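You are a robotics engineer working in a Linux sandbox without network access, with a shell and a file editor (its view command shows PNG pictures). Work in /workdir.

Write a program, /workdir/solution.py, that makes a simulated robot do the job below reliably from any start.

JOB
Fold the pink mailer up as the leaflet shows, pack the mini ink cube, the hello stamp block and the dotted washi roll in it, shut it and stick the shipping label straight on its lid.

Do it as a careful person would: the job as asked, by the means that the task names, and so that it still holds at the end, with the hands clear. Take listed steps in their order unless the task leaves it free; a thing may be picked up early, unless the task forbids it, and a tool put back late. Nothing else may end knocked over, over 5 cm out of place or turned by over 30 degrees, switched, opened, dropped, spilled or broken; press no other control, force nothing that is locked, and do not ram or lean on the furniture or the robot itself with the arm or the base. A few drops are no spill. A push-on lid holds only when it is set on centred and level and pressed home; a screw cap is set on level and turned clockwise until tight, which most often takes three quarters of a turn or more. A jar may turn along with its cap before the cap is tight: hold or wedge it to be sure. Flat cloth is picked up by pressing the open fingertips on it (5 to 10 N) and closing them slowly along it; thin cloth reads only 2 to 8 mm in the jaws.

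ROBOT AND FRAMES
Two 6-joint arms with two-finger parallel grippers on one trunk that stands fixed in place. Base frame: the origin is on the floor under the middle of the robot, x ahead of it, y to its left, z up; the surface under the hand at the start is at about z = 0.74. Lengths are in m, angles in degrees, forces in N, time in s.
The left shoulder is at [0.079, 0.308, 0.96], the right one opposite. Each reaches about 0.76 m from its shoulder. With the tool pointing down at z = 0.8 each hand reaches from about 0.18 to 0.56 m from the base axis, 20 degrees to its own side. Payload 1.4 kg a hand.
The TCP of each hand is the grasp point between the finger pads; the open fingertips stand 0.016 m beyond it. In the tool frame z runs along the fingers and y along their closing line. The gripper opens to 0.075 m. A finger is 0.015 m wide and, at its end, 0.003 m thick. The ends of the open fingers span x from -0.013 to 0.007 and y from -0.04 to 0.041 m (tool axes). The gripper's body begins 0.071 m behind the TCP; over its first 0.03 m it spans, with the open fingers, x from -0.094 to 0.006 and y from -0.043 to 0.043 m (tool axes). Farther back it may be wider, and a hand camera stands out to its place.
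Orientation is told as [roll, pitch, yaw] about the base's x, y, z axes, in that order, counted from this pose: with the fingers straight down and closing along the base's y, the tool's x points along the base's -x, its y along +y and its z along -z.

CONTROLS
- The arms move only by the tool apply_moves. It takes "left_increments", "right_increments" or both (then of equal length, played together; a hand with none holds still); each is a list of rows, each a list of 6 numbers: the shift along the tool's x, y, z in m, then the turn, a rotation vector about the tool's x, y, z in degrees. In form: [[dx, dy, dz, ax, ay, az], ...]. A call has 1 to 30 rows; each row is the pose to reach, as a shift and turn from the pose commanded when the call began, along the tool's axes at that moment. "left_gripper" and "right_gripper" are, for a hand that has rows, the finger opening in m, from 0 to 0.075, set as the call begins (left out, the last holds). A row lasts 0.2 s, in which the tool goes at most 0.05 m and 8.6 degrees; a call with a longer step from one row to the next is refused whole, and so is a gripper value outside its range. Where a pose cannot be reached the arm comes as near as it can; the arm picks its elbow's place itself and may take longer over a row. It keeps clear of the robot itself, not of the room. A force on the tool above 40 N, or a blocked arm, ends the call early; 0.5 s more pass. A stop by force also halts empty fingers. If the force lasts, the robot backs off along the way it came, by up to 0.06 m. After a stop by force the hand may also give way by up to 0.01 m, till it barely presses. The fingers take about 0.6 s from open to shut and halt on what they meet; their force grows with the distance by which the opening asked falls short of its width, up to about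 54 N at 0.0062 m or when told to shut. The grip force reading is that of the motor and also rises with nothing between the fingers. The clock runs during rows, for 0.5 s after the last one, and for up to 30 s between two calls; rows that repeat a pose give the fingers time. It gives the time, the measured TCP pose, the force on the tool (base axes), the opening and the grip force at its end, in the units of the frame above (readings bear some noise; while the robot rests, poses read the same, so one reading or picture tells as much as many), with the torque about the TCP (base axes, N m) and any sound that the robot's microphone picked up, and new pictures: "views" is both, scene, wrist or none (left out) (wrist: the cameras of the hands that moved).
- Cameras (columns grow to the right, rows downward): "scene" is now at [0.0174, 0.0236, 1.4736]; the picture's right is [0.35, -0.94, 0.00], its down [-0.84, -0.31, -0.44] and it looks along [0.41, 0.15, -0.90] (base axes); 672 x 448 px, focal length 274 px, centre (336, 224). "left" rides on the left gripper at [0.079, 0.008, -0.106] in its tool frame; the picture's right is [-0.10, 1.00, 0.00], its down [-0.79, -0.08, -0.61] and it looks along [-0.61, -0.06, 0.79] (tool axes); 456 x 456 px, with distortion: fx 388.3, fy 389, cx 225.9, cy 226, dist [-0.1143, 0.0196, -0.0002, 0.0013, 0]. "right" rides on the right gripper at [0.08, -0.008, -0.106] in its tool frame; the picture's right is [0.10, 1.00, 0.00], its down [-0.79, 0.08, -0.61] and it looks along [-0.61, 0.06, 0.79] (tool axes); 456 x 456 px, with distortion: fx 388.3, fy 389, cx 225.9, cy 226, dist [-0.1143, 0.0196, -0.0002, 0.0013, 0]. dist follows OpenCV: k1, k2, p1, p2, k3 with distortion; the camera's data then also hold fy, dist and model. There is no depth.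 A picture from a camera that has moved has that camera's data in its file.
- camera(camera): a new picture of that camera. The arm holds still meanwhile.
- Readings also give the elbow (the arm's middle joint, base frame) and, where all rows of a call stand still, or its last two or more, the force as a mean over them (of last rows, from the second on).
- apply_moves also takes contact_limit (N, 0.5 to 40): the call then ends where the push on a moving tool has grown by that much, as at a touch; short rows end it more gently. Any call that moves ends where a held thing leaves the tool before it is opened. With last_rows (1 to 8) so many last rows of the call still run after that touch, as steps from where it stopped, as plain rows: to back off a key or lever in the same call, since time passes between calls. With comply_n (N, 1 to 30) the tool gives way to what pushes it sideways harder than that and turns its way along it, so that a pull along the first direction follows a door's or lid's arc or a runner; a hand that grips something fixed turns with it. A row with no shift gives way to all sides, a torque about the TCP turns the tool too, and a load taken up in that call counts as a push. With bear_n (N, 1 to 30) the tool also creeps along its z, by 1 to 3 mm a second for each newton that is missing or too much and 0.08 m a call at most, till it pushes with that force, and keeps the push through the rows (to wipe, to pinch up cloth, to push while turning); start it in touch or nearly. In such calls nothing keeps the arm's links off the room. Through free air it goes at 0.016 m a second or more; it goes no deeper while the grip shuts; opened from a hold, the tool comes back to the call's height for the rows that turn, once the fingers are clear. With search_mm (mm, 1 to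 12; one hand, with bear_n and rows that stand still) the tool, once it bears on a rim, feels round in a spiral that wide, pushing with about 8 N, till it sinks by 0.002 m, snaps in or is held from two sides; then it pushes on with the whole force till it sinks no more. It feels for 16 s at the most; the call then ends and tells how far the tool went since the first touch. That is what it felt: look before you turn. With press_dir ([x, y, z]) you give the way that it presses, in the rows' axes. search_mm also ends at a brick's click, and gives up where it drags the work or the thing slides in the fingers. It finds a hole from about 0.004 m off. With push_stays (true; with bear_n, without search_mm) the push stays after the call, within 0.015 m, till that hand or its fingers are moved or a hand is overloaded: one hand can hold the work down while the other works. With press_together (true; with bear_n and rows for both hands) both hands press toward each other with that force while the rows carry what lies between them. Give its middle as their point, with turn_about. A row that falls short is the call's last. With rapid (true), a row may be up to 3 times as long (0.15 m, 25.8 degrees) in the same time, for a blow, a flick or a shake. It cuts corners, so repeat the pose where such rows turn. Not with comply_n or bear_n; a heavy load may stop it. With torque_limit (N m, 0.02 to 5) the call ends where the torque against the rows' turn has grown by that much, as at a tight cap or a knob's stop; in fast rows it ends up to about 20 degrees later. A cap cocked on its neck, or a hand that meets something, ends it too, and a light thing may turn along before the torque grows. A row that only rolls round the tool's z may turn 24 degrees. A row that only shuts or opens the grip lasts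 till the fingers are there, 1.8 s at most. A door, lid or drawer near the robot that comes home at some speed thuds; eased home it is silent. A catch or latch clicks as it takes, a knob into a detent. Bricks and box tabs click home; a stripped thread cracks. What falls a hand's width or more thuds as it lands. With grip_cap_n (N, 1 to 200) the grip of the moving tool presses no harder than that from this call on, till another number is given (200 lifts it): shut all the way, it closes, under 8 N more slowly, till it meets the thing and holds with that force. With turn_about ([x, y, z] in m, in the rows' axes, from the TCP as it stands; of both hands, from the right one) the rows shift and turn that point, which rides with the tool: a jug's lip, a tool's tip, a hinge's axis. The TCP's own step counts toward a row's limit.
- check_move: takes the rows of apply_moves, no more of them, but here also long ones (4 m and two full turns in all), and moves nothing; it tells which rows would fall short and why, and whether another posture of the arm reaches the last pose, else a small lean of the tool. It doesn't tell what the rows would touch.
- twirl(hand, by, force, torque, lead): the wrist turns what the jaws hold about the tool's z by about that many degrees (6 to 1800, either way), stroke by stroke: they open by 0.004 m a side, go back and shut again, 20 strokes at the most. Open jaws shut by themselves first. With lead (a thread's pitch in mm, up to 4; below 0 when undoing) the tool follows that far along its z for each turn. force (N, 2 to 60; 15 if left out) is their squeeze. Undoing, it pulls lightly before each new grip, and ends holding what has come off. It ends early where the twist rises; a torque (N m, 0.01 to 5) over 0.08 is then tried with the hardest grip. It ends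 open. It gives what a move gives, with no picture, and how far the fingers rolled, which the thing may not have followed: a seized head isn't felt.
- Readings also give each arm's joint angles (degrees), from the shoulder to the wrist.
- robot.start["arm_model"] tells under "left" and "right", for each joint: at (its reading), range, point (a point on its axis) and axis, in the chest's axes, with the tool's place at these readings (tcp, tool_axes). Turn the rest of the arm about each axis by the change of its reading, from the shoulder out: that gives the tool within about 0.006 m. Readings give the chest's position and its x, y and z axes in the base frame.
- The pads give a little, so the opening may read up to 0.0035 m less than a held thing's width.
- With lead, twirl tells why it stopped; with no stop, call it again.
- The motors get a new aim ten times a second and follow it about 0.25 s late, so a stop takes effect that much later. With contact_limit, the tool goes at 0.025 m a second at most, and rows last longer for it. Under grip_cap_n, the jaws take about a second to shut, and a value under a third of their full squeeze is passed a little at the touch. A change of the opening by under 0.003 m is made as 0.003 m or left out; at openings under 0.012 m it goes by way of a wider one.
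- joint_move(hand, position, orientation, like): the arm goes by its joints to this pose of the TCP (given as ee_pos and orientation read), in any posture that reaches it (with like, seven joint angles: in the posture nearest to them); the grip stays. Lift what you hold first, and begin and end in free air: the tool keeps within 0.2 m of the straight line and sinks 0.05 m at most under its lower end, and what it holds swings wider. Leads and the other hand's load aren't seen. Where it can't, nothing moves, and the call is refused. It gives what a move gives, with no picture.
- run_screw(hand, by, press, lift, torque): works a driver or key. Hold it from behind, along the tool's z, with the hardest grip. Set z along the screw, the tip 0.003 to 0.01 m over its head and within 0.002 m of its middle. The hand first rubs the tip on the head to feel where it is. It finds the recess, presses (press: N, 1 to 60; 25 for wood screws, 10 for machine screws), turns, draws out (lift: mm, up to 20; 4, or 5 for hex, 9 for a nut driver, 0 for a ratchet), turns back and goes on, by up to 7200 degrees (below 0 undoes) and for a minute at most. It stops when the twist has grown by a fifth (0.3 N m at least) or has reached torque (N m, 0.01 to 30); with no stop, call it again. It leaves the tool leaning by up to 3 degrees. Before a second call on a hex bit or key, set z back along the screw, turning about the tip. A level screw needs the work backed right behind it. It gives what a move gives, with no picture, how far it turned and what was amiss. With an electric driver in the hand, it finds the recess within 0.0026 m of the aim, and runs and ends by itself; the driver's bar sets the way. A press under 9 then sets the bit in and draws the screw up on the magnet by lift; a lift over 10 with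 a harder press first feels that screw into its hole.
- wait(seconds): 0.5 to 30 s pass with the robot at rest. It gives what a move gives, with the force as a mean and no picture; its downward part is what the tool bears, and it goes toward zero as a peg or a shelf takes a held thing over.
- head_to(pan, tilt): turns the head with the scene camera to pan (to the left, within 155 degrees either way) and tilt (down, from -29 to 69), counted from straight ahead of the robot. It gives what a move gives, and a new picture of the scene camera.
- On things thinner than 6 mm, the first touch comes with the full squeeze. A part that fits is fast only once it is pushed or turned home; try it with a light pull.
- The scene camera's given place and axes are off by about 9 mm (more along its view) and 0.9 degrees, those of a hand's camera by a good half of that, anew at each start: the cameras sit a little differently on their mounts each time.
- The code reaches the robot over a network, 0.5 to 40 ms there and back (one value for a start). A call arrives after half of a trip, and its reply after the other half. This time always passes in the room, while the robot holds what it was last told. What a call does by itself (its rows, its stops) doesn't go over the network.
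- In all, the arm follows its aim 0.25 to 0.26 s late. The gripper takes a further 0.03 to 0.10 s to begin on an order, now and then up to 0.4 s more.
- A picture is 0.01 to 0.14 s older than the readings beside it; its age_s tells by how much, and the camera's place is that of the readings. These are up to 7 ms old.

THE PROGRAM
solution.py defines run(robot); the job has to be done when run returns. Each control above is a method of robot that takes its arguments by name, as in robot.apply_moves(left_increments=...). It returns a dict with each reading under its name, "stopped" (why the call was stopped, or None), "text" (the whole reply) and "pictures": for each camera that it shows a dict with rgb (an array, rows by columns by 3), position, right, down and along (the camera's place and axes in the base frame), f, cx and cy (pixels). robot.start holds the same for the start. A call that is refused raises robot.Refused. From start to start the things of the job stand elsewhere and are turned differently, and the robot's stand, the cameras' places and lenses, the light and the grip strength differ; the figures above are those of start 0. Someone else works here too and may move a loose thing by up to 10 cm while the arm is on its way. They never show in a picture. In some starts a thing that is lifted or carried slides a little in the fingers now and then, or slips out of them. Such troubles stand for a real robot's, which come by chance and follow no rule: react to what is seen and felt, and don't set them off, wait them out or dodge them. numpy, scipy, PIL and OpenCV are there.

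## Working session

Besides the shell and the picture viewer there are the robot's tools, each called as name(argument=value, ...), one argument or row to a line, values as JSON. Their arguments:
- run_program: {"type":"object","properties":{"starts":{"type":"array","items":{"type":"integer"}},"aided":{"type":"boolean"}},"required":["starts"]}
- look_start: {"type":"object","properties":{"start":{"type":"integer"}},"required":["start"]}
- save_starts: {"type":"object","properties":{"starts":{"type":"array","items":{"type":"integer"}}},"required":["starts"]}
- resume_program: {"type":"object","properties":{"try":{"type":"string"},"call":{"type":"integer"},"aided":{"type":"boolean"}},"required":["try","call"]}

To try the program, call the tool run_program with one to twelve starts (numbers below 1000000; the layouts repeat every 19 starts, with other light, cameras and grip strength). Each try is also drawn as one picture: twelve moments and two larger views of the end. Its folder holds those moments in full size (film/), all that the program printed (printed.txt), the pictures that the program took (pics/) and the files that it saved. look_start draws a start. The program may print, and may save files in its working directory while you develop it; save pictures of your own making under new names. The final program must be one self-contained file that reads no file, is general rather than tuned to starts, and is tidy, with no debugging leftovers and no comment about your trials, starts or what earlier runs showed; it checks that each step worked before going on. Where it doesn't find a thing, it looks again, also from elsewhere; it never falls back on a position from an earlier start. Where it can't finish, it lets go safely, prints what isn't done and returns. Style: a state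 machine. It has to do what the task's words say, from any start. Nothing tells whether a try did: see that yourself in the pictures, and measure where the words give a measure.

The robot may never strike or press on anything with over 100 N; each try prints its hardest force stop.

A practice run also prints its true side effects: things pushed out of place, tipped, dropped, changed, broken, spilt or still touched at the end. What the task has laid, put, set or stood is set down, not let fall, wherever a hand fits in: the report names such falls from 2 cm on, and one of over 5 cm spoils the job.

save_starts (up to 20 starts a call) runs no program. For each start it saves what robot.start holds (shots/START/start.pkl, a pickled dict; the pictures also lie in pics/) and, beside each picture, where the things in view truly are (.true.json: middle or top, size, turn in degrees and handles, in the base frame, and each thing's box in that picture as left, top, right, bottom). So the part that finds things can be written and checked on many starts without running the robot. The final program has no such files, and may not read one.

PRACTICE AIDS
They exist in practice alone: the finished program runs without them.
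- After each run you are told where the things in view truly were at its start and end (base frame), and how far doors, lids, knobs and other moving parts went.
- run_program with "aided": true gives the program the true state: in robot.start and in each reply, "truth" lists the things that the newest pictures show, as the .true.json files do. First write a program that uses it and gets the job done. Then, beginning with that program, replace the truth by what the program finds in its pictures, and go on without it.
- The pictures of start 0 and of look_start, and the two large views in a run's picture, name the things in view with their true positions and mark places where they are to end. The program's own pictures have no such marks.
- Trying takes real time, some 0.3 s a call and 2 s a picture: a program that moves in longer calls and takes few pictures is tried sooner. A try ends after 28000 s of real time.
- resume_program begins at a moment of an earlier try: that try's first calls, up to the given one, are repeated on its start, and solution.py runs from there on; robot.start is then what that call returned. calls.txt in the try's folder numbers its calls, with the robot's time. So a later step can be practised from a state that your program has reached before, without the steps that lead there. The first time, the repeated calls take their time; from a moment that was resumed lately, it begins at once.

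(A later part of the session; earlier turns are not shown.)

```bash
cd /workdir && cat dev/dry.py dev/opt.py dev/plan.py dev/lay.py dev/top.py dev/py dev/lg dev/last
```

```text
"""dry.py [X Y YAW] : runs solution.py's main on ideal arms and reports tight reach / clearance"""
import sys,inspect; from opt import *
import opt
g={'__name__':'dry'}; exec(compile(open('/workdir/solution.py').read(),'solution.py','exec'),g)
def reply_for(qs,gaps):
    r={'stopped':None,'time':0}
    for h,q in qs.items():
        P=Chain(h,q).pose; r[h+'_ee_pos']=(place(P,-16*EZ)+749*EZ)/1000; r[h+'_orientation']=Rotation.from_matrix(P[:3,:3]@DOWN).as_euler('xyz',degrees=True)
        r[h+'_joint angles']=np.insert(q,2,0); r[h+'_finger_gap']=gaps[h]/1000; r[h+'_grasp_force']=0; r[h+'_wrist_force']=[0,0,0]
    return r
class Fake:
    Refused=KeyError
    def __init__(s): s.q={h:solve_arm(h,PARKED[h])[0] for h in HANDS}; s.g={h:0 for h in HANDS}; s.start=reply_for(s.q,s.g)
    def __getattr__(s,n): return lambda **k:reply_for(s.q,s.g)
F=Fake(); Bd=g['Body']; jf=Bd.joints_for; rooms=[]
def joints_for(s,h,p):
    q,r=jf(s,h,p); rooms.append((r,h,place(inverse(s.tracker.box),p[:3,3]).round(),q.round())); return q,(max(r,1.1) if inspect.stack(0)[1].function in('follow','swing') else r)
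Bd.joints_for=joints_for; Bd.view=lambda s,n:None; Bd.settle=lambda *a,**k:None; Bd.get_in_step=lambda *a:None
PP=platepts(np.eye(4)); REC=[]; SEEN=set(); on0=g['on']
def on(panel,p,**a):
    r=on0(panel,p,**a); REC.append((r,{k.replace('_',' '):v for k,v in a.items()})); return r
g['on']=on
def cards(s,paths):
    A=dict(s.tracker.angles); Bi=inverse(s.tracker.box)
    for h in paths:
        tip=place(Bi,s.chain(h,F.q[h]).pose[:3,3])*(1,SIDE[h],1)
        if REC:
            r,a=min(REC,key=lambda t:norm(t[0]-tip))
            if norm(r-tip)<14+F.g[h]/2: A.update({k.replace('left',h):max(v,A[k.replace('left',h)]) for k,v in a.items()})
    P=folded(s.tracker.box,A); pts=np.vstack([place(P[n],GRID[n]) for n in P]); nm=np.concatenate([[abbr(n)]*len(GRID[n]) for n in P]); k=pts[:,2]>4; k[0]=True
    return pts[k],nm[k]
def play(s,paths,pushes=None,grips=None,**o):
    F.g.update(grips or {}); W={}; AT={}
    for h in HANDS: F.q[h]=s.arms[h].goal
    n=max(len(p) for p in paths.values())
    for k in sorted(set(list(range(0,n,2))+[n-1])):
        for h,p in paths.items(): F.q[h]=s.arms[h].goal=p[min(k,len(p)-1)]
        pts,nm=cards(s,paths)
        for h in HANDS:
            ch=s.chain(h,F.q[h]); d,q=hdist(h,ch.pose,int(F.g[h]),pts); d=d+np.where(q[:,2]>-22,99,0); i=d.argmin(); key=f'{h[0]}-{nm[i]}'
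            if d[i]-1.35<W.get(key,5): W[key]=d[i]-1.35; AT[key]=q[i].round()
            W[h[0]+'-arm']=min(W.get(h[0]+'-arm',99),ddist(drums(h,ch),pts))
        for h in paths:
            ch=s.chain(h,F.q[h]); gap=int(F.g[h]); D=drums(h,ch); ot=OTHER[h]; oc=s.chain(ot,F.q[ot]); op=place(oc.pose,hskin(ot,int(F.g[ot]))); sk=hskin(h,gap)
            S={'mat':place(ch.pose,sk[sk[:,2]<-40])[:,2].min(),'plate':min(hdist(h,ch.pose,gap,PP)[0].min(),ddist(D,PP)),'hh':min(hdist(h,ch.pose,gap,op)[0].min(),ddist(D,op),ddist(drums(ot,oc),place(ch.pose,sk)))}
            for a,v in S.items(): W[a]=min(W.get(a,999),v)
    r=min(rooms,key=lambda t:t[0]) if rooms else (99,); rooms.clear()
    bad=[f'{a} {v:.0f}{AT.get(a,"")}' for a,v in W.items() if v<{'mat':8}.get(a,12)]+([f'room {r[0]:.0f} {r[1][0]}{r[2]} q{r[3]}'] if r[0]<8 else [])
    bad=[b for b in bad if b not in SEEN]; SEEN.update(bad)
    if bad: print('/'.join(f'{f.function}:{f.lineno}' for f in inspect.stack(0)[::-1] if f.filename=='solution.py' and f.function not in('go','move','follow','swing','by','path')),*bad)
    s.reply=reply_for(F.q,F.g); REC.clear()
Bd.play=play
def grip(s,h,gap,**k): F.g[h]=gap; s.reply=reply_for(F.q,F.g)
Bd.grip=grip
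for n in('st','log','sync','checkpoint'): g[n]=lambda *a,**k:None
def sync(j,*n,**a):
    for k,v in A(**a).items(): j.tracker.expect(k,v,1)
g['sync']=sync; g['ang']=lambda n:90; g['Job'].look=lambda *a,**k:None
rs=g['restore']
def restore(r):
    j=rs(r)
    for h in HANDS: F.q[h]=j.body.arms[h].goal
    j.body.reply=reply_for(F.q,F.g)
    if len(sys.argv)>3: j.tracker.put_box(*map(float,sys.argv[1:4]),1,1)
    return j
g['restore']=restore; g['main'](F)
from plan import *
from scipy.spatial import ConvexHull
import itertools,functools
@functools.lru_cache(None)
def planes(hand,gap):
    P=[np.unique(ConvexHull(l).equations.round(5),axis=0) for l in hand_lumps(hand,np.eye(4),gap)]
    return np.vstack(P).astype(np.float32),np.cumsum([0]+[len(p) for p in P[:-1]])
def skin(lumps,step=12):
    out=[]
    for l in lumps:
        for s in ConvexHull(l).simplices:
            a,b,c=l[s]; n=int(max(norm(a-b),norm(b-c),norm(a-c))/step)+1
            out+=[a+(b-a)*i/n+(c-a)*k/n for i in range(n+1) for k in range(n+1-i)]
    out=np.array(out); return out[np.unique((out/(step/2)).round(),axis=0,return_index=True)[1]]
@functools.lru_cache(None)
def hskin(hand,gap): return skin(hand_lumps(hand,np.eye(4),gap),16)
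def hdist(hand,pose,gap,pts):
    P,ix=planes(hand,gap); q=place(inverse(pose),pts).astype(np.float32)
    return np.maximum.reduceat(q@P[:,:3].T+P[:,3],ix,axis=1).min(axis=1),q
def drums(hand,ch):
    p=ch.points; o=SIDE[hand]*ch.axes[4]; kn=p[2]+60*turn(-(90-FOREARM_BEND)*ch.axes[2])@ch.ways[2]
    return [(p[4]+30*o,p[4]+102*o,33),(p[3]+10*o,p[4]+10*o,42),(p[3]-45*ch.axes[3],p[3]+45*ch.axes[3],36),(kn,p[3],40)]
def ddist(D,pts):
    best=1e9
    for a,b,r in D:
        u=unit(b-a); t=(pts-a)@u; best=min(best,np.maximum(np.maximum(-t,t-norm(b-a)),norm(pts-a-np.outer(t,u))-r).min())
    return best
def grid(n,step=9):
    o=PANELS[n].outline; g=np.array(list(itertools.product(np.arange(o[:,0].min()+3,o[:,0].max(),step),np.arange(o[:,1].min()+3,o[:,1].max(),step))))
    g=np.vstack([g[PANELS[n].covers(g)],RIMS[n][::2,:2],o]); return np.c_[g,np.full(len(g),CARD/2)]
GRID={n:grid(n) for n in PANELS}
def cloud(angles,skip=()):
    p=np.vstack([place(P,GRID[n]) for n,P in folded(np.eye(4),angles).items() if abbr(n) not in skip]); return np.vstack([p[p[:,2]>4],[(0,0,-500)]])
def platepts(B): return place(inverse(B),[(x,y,z) for x,z in((152,85),(152,115),(152,146),(120,146),(80,146)) for y in range(-400,401,12)])
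BOXES=[boxat(335,0,0),boxat(365,0,0)]
def scores(hand,pose,gap,card,other=None,boxes=BOXES,free=14):
    d,q=hdist(hand,pose,gap,card); far=q[:,2]<-free
    S={'card':d[far].min()-1.35 if far.any() else 99}
    sk=hskin(hand,gap); sk=sk[sk[:,2]<-40]; S['mat']=place(pose,sk)[:,2].min()-3; S['room']=S['plate']=S['hh']=99
    for k,B in enumerate(boxes):
        qq,room=solve_arm(hand,B@pose); S['room']=min(S['room'],room)
        if room<0: break
        D=[(*place(inverse(B),[a,b]),r) for a,b,r in drums(hand,Chain(hand,qq))]; pp=platepts(B)
        S['card']=min(S['card'],ddist(D,card)); S['plate']=min(S['plate'],hdist(hand,pose,gap,pp)[0].min(),ddist(D,pp))
        if other is not None: S['hh']=min(S['hh'],hdist(hand,pose,gap,other[k])[0].min(),ddist(D,other[k]))
    return S
def otherpts(hand,pose,gap,boxes=BOXES): return [place(inverse(B),skin(arm_lumps(hand,Chain(hand,solve_arm(hand,B@pose)[0]),gap)[:-2],25)) for B in boxes]
def worth(S): return min(S['card'],S['mat']+4,S['room']+2,S['plate']-8,S['hh']-10)
def fmt(S): return ' '.join(f'{k} {v:.0f}' for k,v in S.items() if v<35)
def search(hand,cases,gap=0,other=None,n=4,cams=range(15,256,15),leans=range(0,66,10),boxes=BOXES,tows=range(0,360,20),free=14):
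    """cases: (tip,card cloud); one orientation for all"""
    s=SIDE[hand]; R=[]
    for c in cams:
        for l in leans:
            for t in (tows if l else [0]):
                w=99
                for tip,card in cases:
                    pose=stance(tip,s*c,l,s*t)
                    if solve_arm(hand,boxes[0]@pose)[1]<0 or place(pose,hskin(hand,gap))[:,2].min()<-6: w=-99; break
                    S=scores(hand,pose,gap,card,other,boxes,free)
                    if worth(S)<w: w,Sw=worth(S),S
                    if w<-5: break
                if w>-5: R.append((w,c,l,t,Sw))
    R.sort(key=lambda r:-r[0]); seen=[]
    for w,c,l,t,S in R:
        if all(abs(c-c0)>20 for c0 in seen) and len(seen)<n: seen.append(c); print(f'   {w:.0f} cam {s*c} lean {l} tow {s*t}:',fmt(S))
import sys; sys.path.insert(0,'/workdir/dev')
from lib import *
from scipy.optimize import nnls
def dist(A,B):
    c=A.mean(0); M=np.vstack([np.c_[(A-c).T,-(B-c).T],np.r_[np.ones(len(A)),np.zeros(len(B))]*3e3,np.r_[np.zeros(len(A)),np.ones(len(B))]*3e3])
    return nnls(M,np.array([0,0,0,3e3,3e3]),maxiter=500)[1]
def mindist(As,Bs,cap=60):
    best=(cap,-1,-1)
    ca=[(a.min(0),a.max(0)) for a in As]; cb=[(b.min(0),b.max(0)) for b in Bs]
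    for i,a in enumerate(As):
        for k,b in enumerate(Bs):
            if norm(np.maximum(0,np.maximum(ca[i][0]-cb[k][1],cb[k][0]-ca[i][1])))<best[0]:
                d=dist(a,b)
                if d<best[0]-1e-3 or (d<.01): best=(d+.011*(d<.01),i,k)
    return best
def slabs(box,angles):
    return {n:place(P,np.array([(x,y,z) for x,y in PANELS[n].outline for z in(0,CARD)])) for n,P in folded(box,angles).items()}
def A(**k):
    full={abbr(n):n for n in CREASES}; out={}
    for n,v in k.items():
        for m in ([n] if n in full else ['l'+n,'r'+n]): out[full[m]]=v
    return out
def boxat(x,y,yaw): return frame((x,y,0),turn(yaw*EZ))
def lumps_of(box,poses,gaps={}):
    L={};R={}
    for h,p in poses.items():
        q,room=solve_arm(h,box@p); L[h]=arm_lumps(h,Chain(h,q),gaps.get(h,0)); R[h]=(q,room)
    return L,R
def check(tag,box,poses,angles={},gaps={},near=4):
    L,R=lumps_of(box,poses,gaps); S=slabs(box,angles); s=tag
    for h in L:
        s+=f' | {h[0]} room {R[h][1]:.0f}'+(f' q{R[h][0].round()}' if R[h][1]<5 else '')
        z=min(l[:,2].min() for l in L[h][2:]); d=mindist(L[h][:-2],[block(*BASE_PLATE)])[0]
        s+=(f' low {z:.0f}' if z<8 else '')+(f' plate {d:.0f}' if d<20 else '')
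        for n,p in S.items():
            d,i,_=mindist(L[h],[p],near)
            if i>=0: s+=f' {abbr(n)}:{d:.0f}#{i}'
    if len(L)==2:
        d,i,k=mindist(*L.values()); s+=f' | hh {d:.0f}'+(f'#{i},{k}' if i>=0 else '')
    print(s)
def draw(box,poses,angles={},gaps={},views=((90,-90),(0,180),(0,90)),size=300,span=500,tag=''):
    L,R=lumps_of(box,poses,gaps); items=[(p,(190,170,240)) for p in slabs(box,angles).values()]+[(block(*BASE_PLATE),(90,90,90))]
    for h in L: items+=[(l,(200,120,40) if h=='left' else (40,150,40)) for l in L[h][:-2]]
    ims=[]; Bi=inverse(box)
    for el,az in views:
        if el==90: az=180
        eye=vec(cos(el)*cos(az),cos(el)*sin(az),sin(el)); right=vec(-sin(az),cos(az),0); up=cross(eye,right)
        im=np.full((size,size,3),255,np.uint8)
        for p,c in sorted(items,key=lambda t:place(Bi,t[0]).mean(0)@eye):
            q=place(Bi,p)-(20,0,120*(el<90)); px=(np.c_[q@right,-q@up]*size/span+size/2).astype(np.int32); H=cv2.convexHull(px)
            o=im.copy(); cv2.fillConvexPoly(o,H,c); im=cv2.addWeighted(o,.35,im,.65,0); cv2.polylines(im,[H],True,tuple(int(v*.6) for v in c),1)
        cv2.putText(im,tag,(2,12),0,.45,(0,0,0),1); ims.append(im)
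    return np.vstack(ims)
def show(ims): cv2.imwrite('/workdir/tmp/m.png',np.hstack(ims))
import json,glob,numpy as np
LAY={}
for s in range(19):
    d={}
    for f in sorted(glob.glob(f'/workdir/shots/{s}/pics/*.true.json')):
        J=json.load(open(f))
        for t in J if isinstance(J,list) else J['things']:
            if 'yaw' in t and 'centre' in t: d[t['name']]=(round(t['centre'][0]*1000),round(t['centre'][1]*1000),round((t['yaw']+270)%360-180))
    LAY[s]=d
from lib import *
def scene(s):
    p=pickle.load(open(f'/workdir/shots/{s}/start.pkl','rb'))['pictures']['scene']; return View('scene',p,None,None,None)
def top(v,z=0,k=2.5):
    X,Y=np.meshgrid(np.arange(800,50,-k),np.arange(620,-520,-k),indexing='ij')
    px=v.project(np.stack([X,Y,0*X+z],-1)).astype(np.float32); im=cv2.remap(v.rgb[...,::-1].copy(),px[...,0],px[...,1],cv2.INTER_LINEAR)
    for x in range(100,800,100): cv2.putText(im,str(x),(0,int((800-x)/k)+4),0,.35,(0,255,255)); im[int((800-x)/k),30::6]=(0,255,255)
    im[::6,int(620/k)]=(0,255,255); return im
if __name__=='__main__':
    S=[top(scene(int(s))) for s in sys.argv[1:]]; cv2.imwrite('/workdir/tmp/m.png',np.vstack([np.hstack(S[i:i+3]) for i in range(0,len(S),3)]))
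#!/bin/bash
PYTHONPATH=/workdir/dev:$PYTHONPATH exec python "$@"
#!/bin/bash
# compact log of the last run
sed -E 's/ (lo|lt|li|ro|rt|ri|lfe|rfe|lbe|rbe)[:=][-0-9~()]+//g; s/ front[:=](89|90|91)(\([0-9]+\))?//; s/ back[:=](89|90|91)(\([0-9]+\))?//' ${1:-$(/workdir/dev/last)}/log.txt | cut -c1-${W:-190}
#!/bin/bash
ls -d /workdir/runs/* | sort | tail -1
```

```bash
cd /workdir && cat dev/e5.py dev/e6.py dev/e7.py && dev/py dev/lay.py; ls shots/0 shots/0/pics; python3 -c "
import json
for t in json.load(open('shots/0/pics/000_scene.true.json'))[:30]: print(str(t)[:330])" 2>&1 | head -30
```

```text
def main(robot):
    j=restore(robot); b=j.body; tr=j.tracker; L=W(j,'left'); R=W(j,'right')
    for at in ARM_AT.values(): tr.state[at+2]+=1.1
    for h in HANDS: b.arms[h].in_step=False
    for y0,moves in ((76.7,((300,0,0),(300,0,-30),(320,-10,-70))),(80,((320,0,-30),(320,0,0),(352,10,0),(352,-10,0)))):
        sync(j,'scene'); P=lambda y,z:St((0,y,z),180,(6,90),at=(0,30,0))
        L.swing(P(y0,30),60); j.look('left'); L.go(P(y0,6),speed=40); b.settle('left',within=.4); b.view('left'); L.go(P(y0,2),push=(0,0,-1.5)); L.st('on')
        for y in(74,70,66):
            L.go(P(y,1),push=(0,-.7,-1),speed=10); b.view('scene'); L.st(f'y{y}')
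        b.view('left')
        for x,y,yaw in moves:
            b.move('left',frame((x,y,0),turn(yaw*EZ))@P(76.7,.3),speed=50); b.view('scene'); L.st(f'{x},{y},{yaw}')
        b.view('left'); L.by(0,0,30); b.view('scene'); L.st('up')
def LP(p,phi,az=-10,flip=-1,at=(0,0,0)):
    zt=vec(cos(az),sin(az),0); xt=flip*vec(-sin(az),cos(az),0); R=np.array([xt,cross(zt,xt),zt]).T
    return frame(p,turn(phi*EY)@R)@frame(-vec(*at))
def lab(j,tag):
    j.body.view('right'); t=truth_now()[0].get('shipping label'); st(j,tag,['right']); log('   ',t and (to_world(t['centre']),t['size'],t['yaw']+90,t['tilt'],t['foot_top_z']))
def main(robot):
    j=restore(robot); b=j.body; b.view('scene')
    t=truth_now()[0]['shipping label']; C=frame(to_world(t['centre']),turn((t['yaw']+90)*EZ))
    b.swing({'right':C@LP((-40,0,30),50)},{'right':30}); lab(j,'above')
    b.move('right',C@LP((-32,0,0),50)); b.settle('right'); b.move('right',C@LP((-19,0,-1),50),speed=20); lab(j,'in')
    b.move('right',C@LP((-19,0,6),50),speed=20); lab(j,'lift')
    b.move('right',C@LP((-21,0,3),50),gap=16); lab(j,'half')
    b.move('right',C@LP((-23,0,2),50),gap=0,grip_cap_n=15); b.grip('right',0); lab(j,'shut')
    for p in((-20,0,15),(-10,0,35),(-5,0,55),(-10,0,80)):
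        b.move('right',C@LP(p,50),speed=30); lab(j,str(p))
    checkpoint(j,'label')
def LP(p,phi,az=-10,flip=-1,at=(0,0,0)):
    zt=vec(cos(az),sin(az),0); xt=flip*vec(-sin(az),cos(az),0); R=np.array([xt,cross(zt,xt),zt]).T
    return frame(p,turn(phi*EY)@R)@frame(-vec(*at))
def lab(j,tag):
    j.body.view('right'); t=truth_now()[0].get('shipping label'); st(j,tag,['right']); log('   ',t and (place(inverse(j.tracker.box),to_world(t['centre'])),t['yaw']+90,t['tilt'],t['foot_top_z']))
def main(robot):
    j=restore(robot); b=j.body; L=W(j,'left'); sync(j,'scene'); B=j.tracker.box
    P=lambda a,dz=0,dx=0,g=0,phi=50:B@LP((37.5-58*cos(a)+dx,-23,56+58*sin(a)+dz),phi,at=(0,-g/2,0))
    b.swing({'right':P(53,25),'left':B@St((15,60,75),90,(45,90))},{'left':0}); b.settle('right'); lab(j,'above'); b.view('left'); checkpoint(j,'above')
    for a,dz in((53,3),(48,0),(35,0),(20,0),(10,0)):
        b.move('right',P(a,dz),speed=30); lab(j,f'a{a}')
    b.view('left'); checkpoint(j,'laid')
    b.move('right',P(10,g=10),gap=10); lab(j,'open'); b.view('left')
    for dx in(-8,-16,-24,-34):
        b.move('right',P(10,-4,dx,g=10),speed=30); lab(j,f'dx{dx}')
    b.view('left'); b.move('right',P(10,30,-34,g=10),speed=30); lab(j,'up')
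shots/0:
pics
start.pkl

shots/0/pics:
000_left.json
000_left.png
000_left.true.json
000_right.json
000_right.png
000_right.true.json
000_scene.json
000_scene.png
000_scene.true.json
Traceback (most recent call last):
  File "<string>", line 3, in <module>
    for t in json.load(open('shots/0/pics/000_scene.true.json'))[:30]: print(str(t)[:330])
             ~~~~~~~~~~~~~~~~~~~~~~~~~~~~~~~~~~~~~~~~~~~~~~~~~~~^^^^^
KeyError: slice(None, 30, None)
```

```bash
cd /workdir && dev/py -c "
from lay import *
print(list(LAY[0]))
for s,d in LAY.items(): print(s,' '.join(f'{k.split()[-1][:5]}{v}'.replace(' ','') for k,v in sorted(d.items()) if k.split()[-1] not in ('leaflet',) ))
"; dev/py dev/top.py 0 3 10 6 13 18
```

```text
['pink mailer', 'mini ink cube', 'hello stamp block', 'dotted washi roll', 'shipping label', 'green project mat']
0 roll(361,406,-152) mat(382,119,0) block(502,320,-109) cube(437,487,-9) maile(348,98,4) label(397,-196,0)
1 roll(395,386,-133) mat(427,2,1) block(514,273,171) cube(571,204,-170) maile(352,1,1) label(446,-313,1)
2 roll(280,331,-142) block(541,198,-38) cube(498,384,74) maile(341,43,-3) label(396,-226,1)
3 roll(476,325,42) mat(319,59,1) block(343,413,78) cube(448,404,-46) maile(244,58,1) label(339,-256,1)
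4 roll(526,377,-35) mat(370,103,0) block(394,366,179) cube(412,479,122) maile(295,103,0) label(385,-212,0)
5 roll(304,220,-132) block(270,340,143) cube(496,133,50) maile(287,-31,0) label(378,-345,0)
6 roll(537,180,80) mat(374,24,1) block(264,382,162) feede(441,-289,1) cube(418,385,-50) maile(377,34,-115) label(396,-290,1)
7 roll(482,120,16) block(347,230,88) cube(497,242,-179) maile(256,20,-1) label(343,-296,-1)
8 roll(516,162,-88) block(334,298,-46) cube(407,316,-80) maile(293,-16,0) label(383,-331,0)
9 roll(438,296,-56) mat(469,3,1) block(609,216,-156) feede(535,-311,1) cube(301,192,83) maile(394,2,1) label(490,-312,1)
10 roll(536,-205,11) block(507,-19,159) cube(367,56,-55) maile(254,-219,-42) label(38,-501,-45)
11 roll(300,301,98) block(421,188,173) cube(203,204,56) maile(319,-81,-7) label(381,-309,-2)
12 roll(519,283,54) block(501,469,-149) cube(250,336,-31) maile(361,146,-14) label(428,-197,-1)
13 roll(369,250,168) mat(322,9,0) block(264,374,179) cube(271,296,81) maile(279,40,4) label(337,-306,0)
14 mat(468,-54,-1) block(491,210,-174) cube(322,149,36) maile(477,15,-59) label(477,-369,-1)
15 roll(420,172,80) mat(374,-60,-1) block(294,180,-72) cube(198,212,135) maile(424,-52,-149) label(383,-375,-1)
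16 roll(523,264,16) mat(421,34,-2) block(445,405,-169) cube(251,228,131) maile(437,53,-116) label(428,-281,-2)
17 roll(475,342,-93) mat(367,84,0) block(359,422,139) cube(216,363,139) maile(356,47,52) label(385,-231,0)
18 roll(341,332,-143) mat(519,20,0) block(599,241,51) cube(478,261,-83) maile(470,14,-10) label(537,-295,0)
```

View /workdir/tmp/m.png

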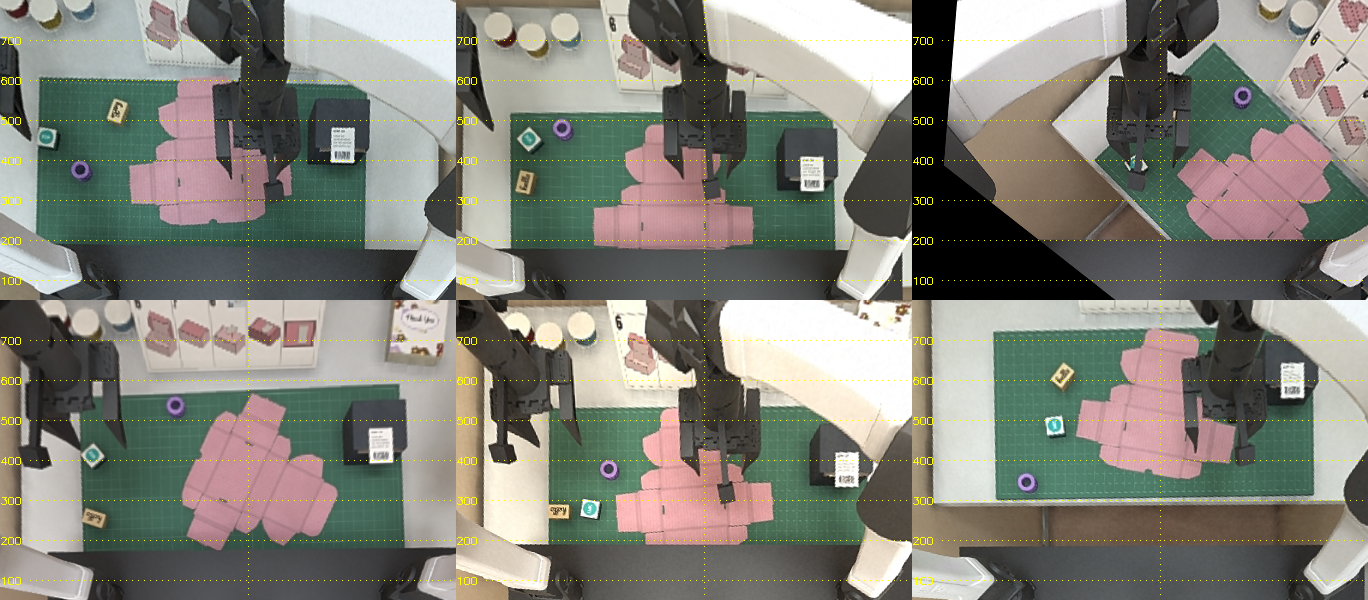

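```bash
cd /workdir && cat > tmp/crops.py <<'E'
import json,glob,cv2,numpy as np
rows={}
for s in range(19):
    for cam in('left','right'):
        J=json.load(open(f'shots/{s}/pics/000_{cam}.true.json')); im=cv2.imread(f'shots/{s}/pics/000_{cam}.png')
        for t in J['things']:
            if t['name'] in('mini ink cube','hello stamp block','dotted washi roll','shipping label'):
                k=[k for k in t if 'box' in k][0]; l,u,r,b=t[k]; c=((l+r)/2,(u+b)/2); w=int(max(r-l,b-u)*1.4)
                if min(l,u)>2 and max(r,b)<454: rows.setdefault(t['name'],[]).append(cv2.resize(cv2.getRectSubPix(im,(w,w),c),(150,150),interpolation=cv2.INTER_CUBIC)[::-1,::-1]); rows[t['name']+'t']=t
out=[]
for k,v in rows.items():
    if isinstance(v,list): out.append(np.hstack((v+[np.zeros((150,150,3),np.uint8)]*7)[:7]))
    else: print(v)
cv2.imwrite('tmp/m.png',np.vstack(out))
E
python tmp/crops.py
```

```text
Traceback (most recent call last):
  File "/workdir/tmp/crops.py", line 8, in <module>
    k=[k for k in t if 'box' in k][0]; l,u,r,b=t[k]; c=((l+r)/2,(u+b)/2); w=int(max(r-l,b-u)*1.4)
      ~~~~~~~~~~~~~~~~~~~~~~~~~~~~^^^
IndexError: list index out of range
```

View /workdir/tmp/m.png

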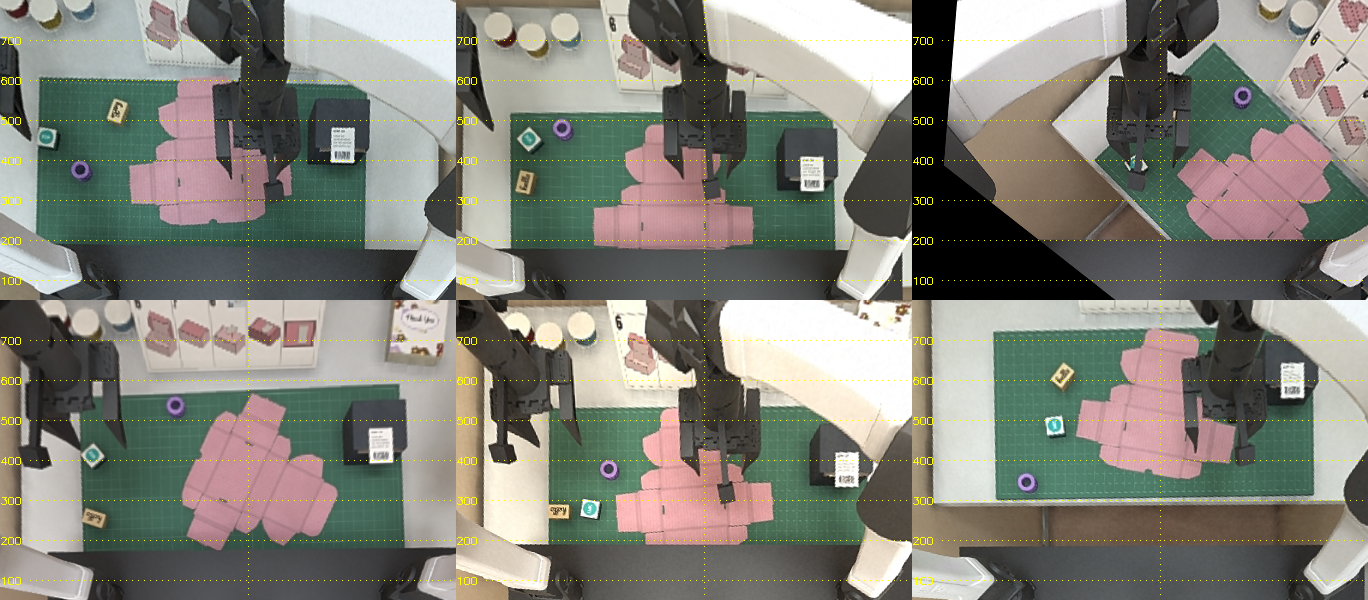

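```bash
cd /workdir && python - <<'E'
import json
J=json.load(open('shots/6/pics/000_scene.true.json'))
for t in J['things']:
    if not t['name'].startswith('pink mailer '): print(str(t)[:300])
E
sed -i "s/k=\[k for k in t if 'box' in k\]\[0\]/k=[k for k in t if isinstance(t[k],list) and len(t[k])==4][0]/" tmp/crops.py; python tmp/crops.py >/dev/null
```

```text
{'name': 'pink mailer', 'centre': [0.377, 0.034, 0.75], 'size': [0.166, 0.103, 0.003], 'yaw': 155.0, 'tilt': 0, 'foot_top_z': [0.749, 0.752], 'box': [304, 210, 357, 265]}
{'name': 'mini ink cube', 'centre': [0.418, 0.385, 0.758], 'size': [0.042, 0.042, 0.018], 'yaw': -140.0, 'tilt': 0, 'foot_top_z': [0.749, 0.767], 'box': [214, 214, 233, 231]}
{'name': 'hello stamp block', 'centre': [0.264, 0.382, 0.758], 'size': [0.052, 0.034, 0.019], 'yaw': 72.0, 'tilt': 0, 'foot_top_z': [0.749, 0.768], 'box': [201, 259, 223, 276]}
{'name': 'dotted washi roll', 'centre': [0.537, 0.18, 0.757], 'size': [0.042, 0.04, 0.017], 'yaw': -10.0, 'tilt': 0, 'foot_top_z': [0.749, 0.766], 'box': [283, 187, 296, 199]}
{'name': 'shipping label', 'centre': [0.396, -0.29, 0.824], 'size': [0.05, 0.075, 0.0], 'yaw': -89.0, 'tilt': 0, 'foot_top_z': [0.824, 0.825], 'box': [430, 209, 452, 232]}
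{'name': 'label feeder', 'centre': [0.441, -0.289, 0.786], 'size': [0.12, 0.118, 0.075], 'yaw': -89.0, 'tilt': 0, 'foot_top_z': [0.749, 0.824], 'box': [410, 192, 461, 233]}
{'name': 'green project mat', 'centre': [0.374, 0.024, 0.744], 'size': [0.8, 0.42, 0.009], 'yaw': -89.0, 'tilt': 0, 'foot_top_z': [0.74, 0.749], 'box': [194, 183, 477, 300]}Traceback (most recent call last):
  File "/workdir/tmp/crops.py", line 8, in <module>
    k=[k for k in t if isinstance(t[k],list) and len(t[k])==4][0]; l,u,r,b=t[k]; c=((l+r)/2,(u+b)/2); w=int(max(r-l,b-u)*1.4)
      ~~~~~~~~~~~~~~~~~~~~~~~~~~~~~~~~~~~~~~~~~~~~~~~~~~~~~~~~^^^
IndexError: list index out of range
```

View /workdir/tmp/m.png

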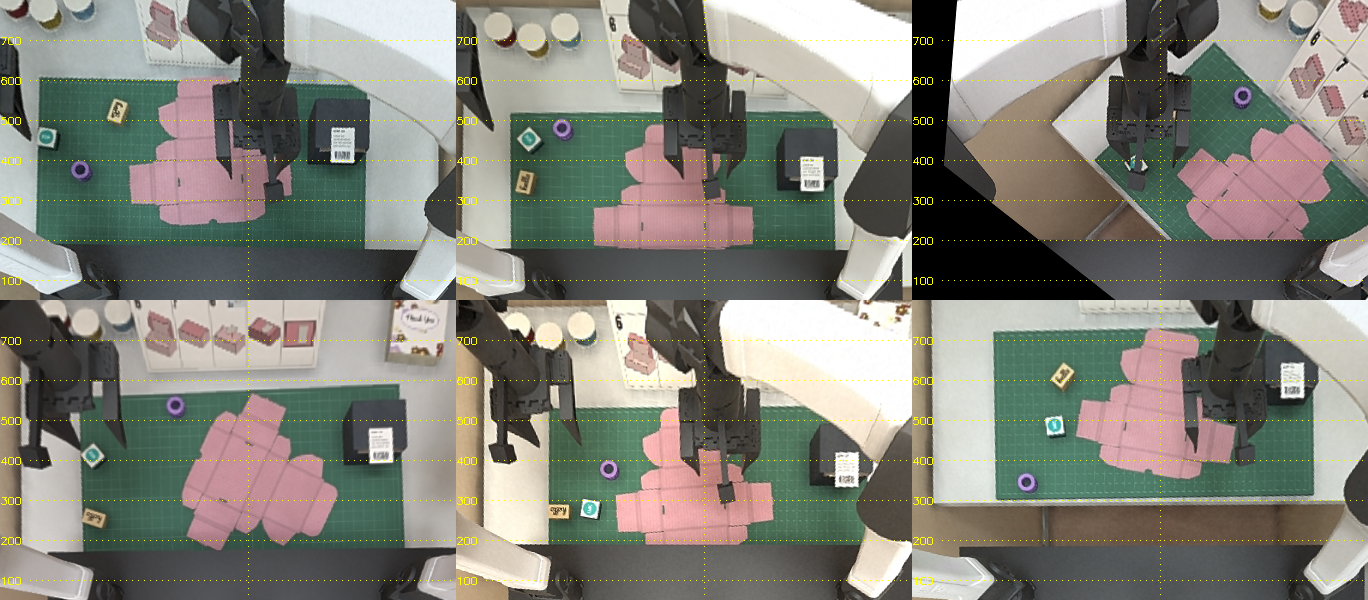

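```bash
cd /workdir && sed -i "s/'shipping label'):/'shipping label') and 'box' in t:/" tmp/crops.py; python tmp/crops.py >/dev/null && echo ok
```

```text
ok
```

View /workdir/tmp/m.png

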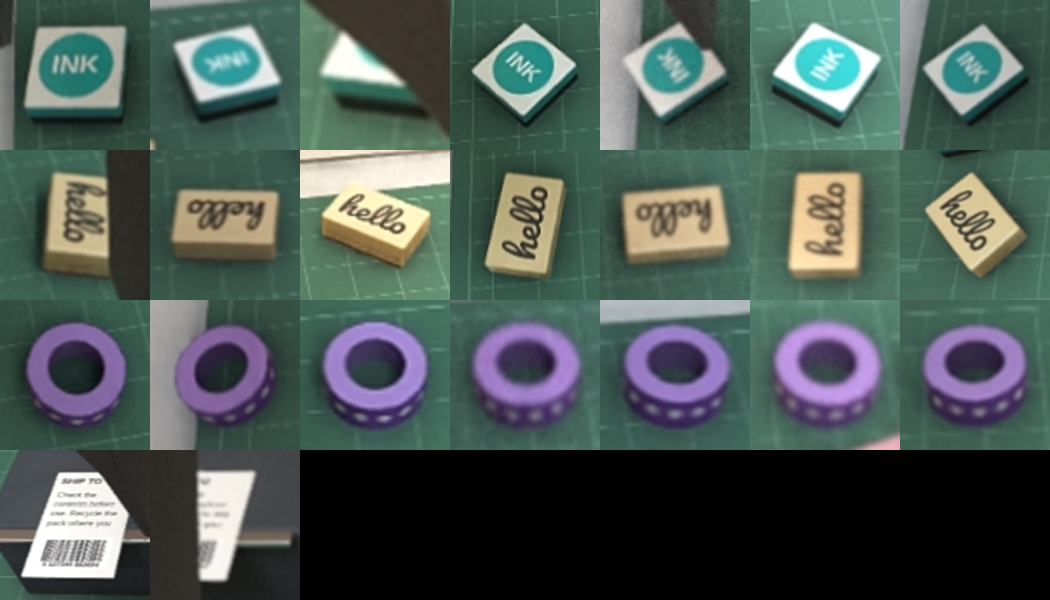

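```bash
cd /workdir && dev/build.py lib && cat > tmp/col.py <<'E'
from lib import *
from lay import LAY
import collections
D=collections.defaultdict(list)
ring=lambda r:np.array([(r*cos(a),r*sin(a)) for a in range(0,360,15)])
P={'mini ink cube':[('teal',ring(11),18),('white',np.array([(a*16.5,b*16.5) for a in(1,-1) for b in (1,-1)]),18)],'hello stamp block':[('tan',np.array([(a*13,b) for a in(1,-1) for b in range(-21,22,6)]),19)],'dotted washi roll':[('purple',ring(16.5),17)],
'shipping label':[('label',np.array([(b,a*21) for a in(1,-1) for b in range(-30,31,6)]),75)],'pink mailer':[('pink',ring(45),2)],'green project mat':[('mat',np.array([(x,y) for x in range(-100,200,30) for y in range(-380,380,30)]),0)]}
for s in range(19):
    S=pickle.load(open(f'shots/{s}/start.pkl','rb'))
    import json
    for cam in('scene','left','right'):
        v=View(cam,S['pictures'][cam],None,None,None); J={t['name']:t for t in json.load(open(f'shots/{s}/pics/000_{cam}.true.json'))['things'] if 'box' in t}
        for n,parts in P.items():
            if n not in J: continue
            x,y,yaw=LAY[s][n]; F=frame((x,y,0),turn(yaw*EZ)); l,u,r,b=J[n]['box']
            if n!='green project mat' and (min(l,u)<2 or r>v.rgb.shape[1]-3 or b>v.rgb.shape[0]-3): continue
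            off=vec(l+r,u+b)/2-v.project(to_world(J[n]['centre']))-.5 if n!='green project mat' else 0
            for k,p,z in parts:
                px=v.project(place(F,np.c_[p,np.full(len(p),z)]))+off; px=px[v.inside(px)]
                if len(px)<3: continue
                c=np.array([sample(v.rgb[...,i].astype(float),px) for i in range(3)]).T
                if k=='mat': c=c[redness(c)<-.1]
                if len(c): D[k,cam[0]=='s'].append(np.median(c,axis=0))
for k in sorted(D):
    c=np.array(D[k]); c=c[c.max(1)>70]; h=cv2.cvtColor(c[None].astype(np.float32),cv2.COLOR_RGB2HSV)[0]*(1,100,1)
    print(k,len(c),'HSV',*[np.percentile(h[:,i],(0,15,50,85,100)).round().astype(int) for i in range(3)])
E
dev/py tmp/col.py
```

```text
('label', False) 1 HSV [43 43 43 43 43] [1 1 1 1 1] [236 236 236 236 236]
('label', True) 19 HSV [ 21  26  60 179 251] [0 1 3 5 6] [213 230 249 255 255]
('mat', False) 24 HSV [133 142 149 157 159] [30 31 34 36 40] [ 90  95 106 115 132]
('mat', True) 12 HSV [140 140 150 155 158] [31 32 34 36 39] [ 79  96 101 113 119]
('pink', False) 12 HSV [  1   1 350 357 358] [23 24 27 31 36] [179 192 221 253 255]
('pink', True) 19 HSV [  1 237 349 354 355] [20 24 27 28 30] [151 181 198 220 225]
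('purple', False) 15 HSV [262 267 272 279 289] [24 32 35 36 38] [158 165 196 212 236]
('purple', True) 17 HSV [261 266 271 279 286] [24 26 29 32 36] [126 167 187 209 230]
('tan', False) 15 HSV [36 39 40 46 50] [24 27 30 35 41] [159 183 205 234 255]
('tan', True) 18 HSV [36 38 40 46 53] [17 24 28 33 38] [120 169 199 235 239]
('teal', False) 12 HSV [158 175 177 179 181] [43 63 68 71 72] [110 129 153 202 215]
('teal', True) 18 HSV [168 171 176 182 215] [12 41 55 62 76] [ 79 129 143 178 195]
('white', False) 11 HSV [ 24  38  60 148 189] [0 0 2 7 8] [182 201 228 255 255]
('white', True) 18 HSV [ 30  45  56 173 196] [ 0  2  5 11 24] [ 75 133 222 255 255]
```

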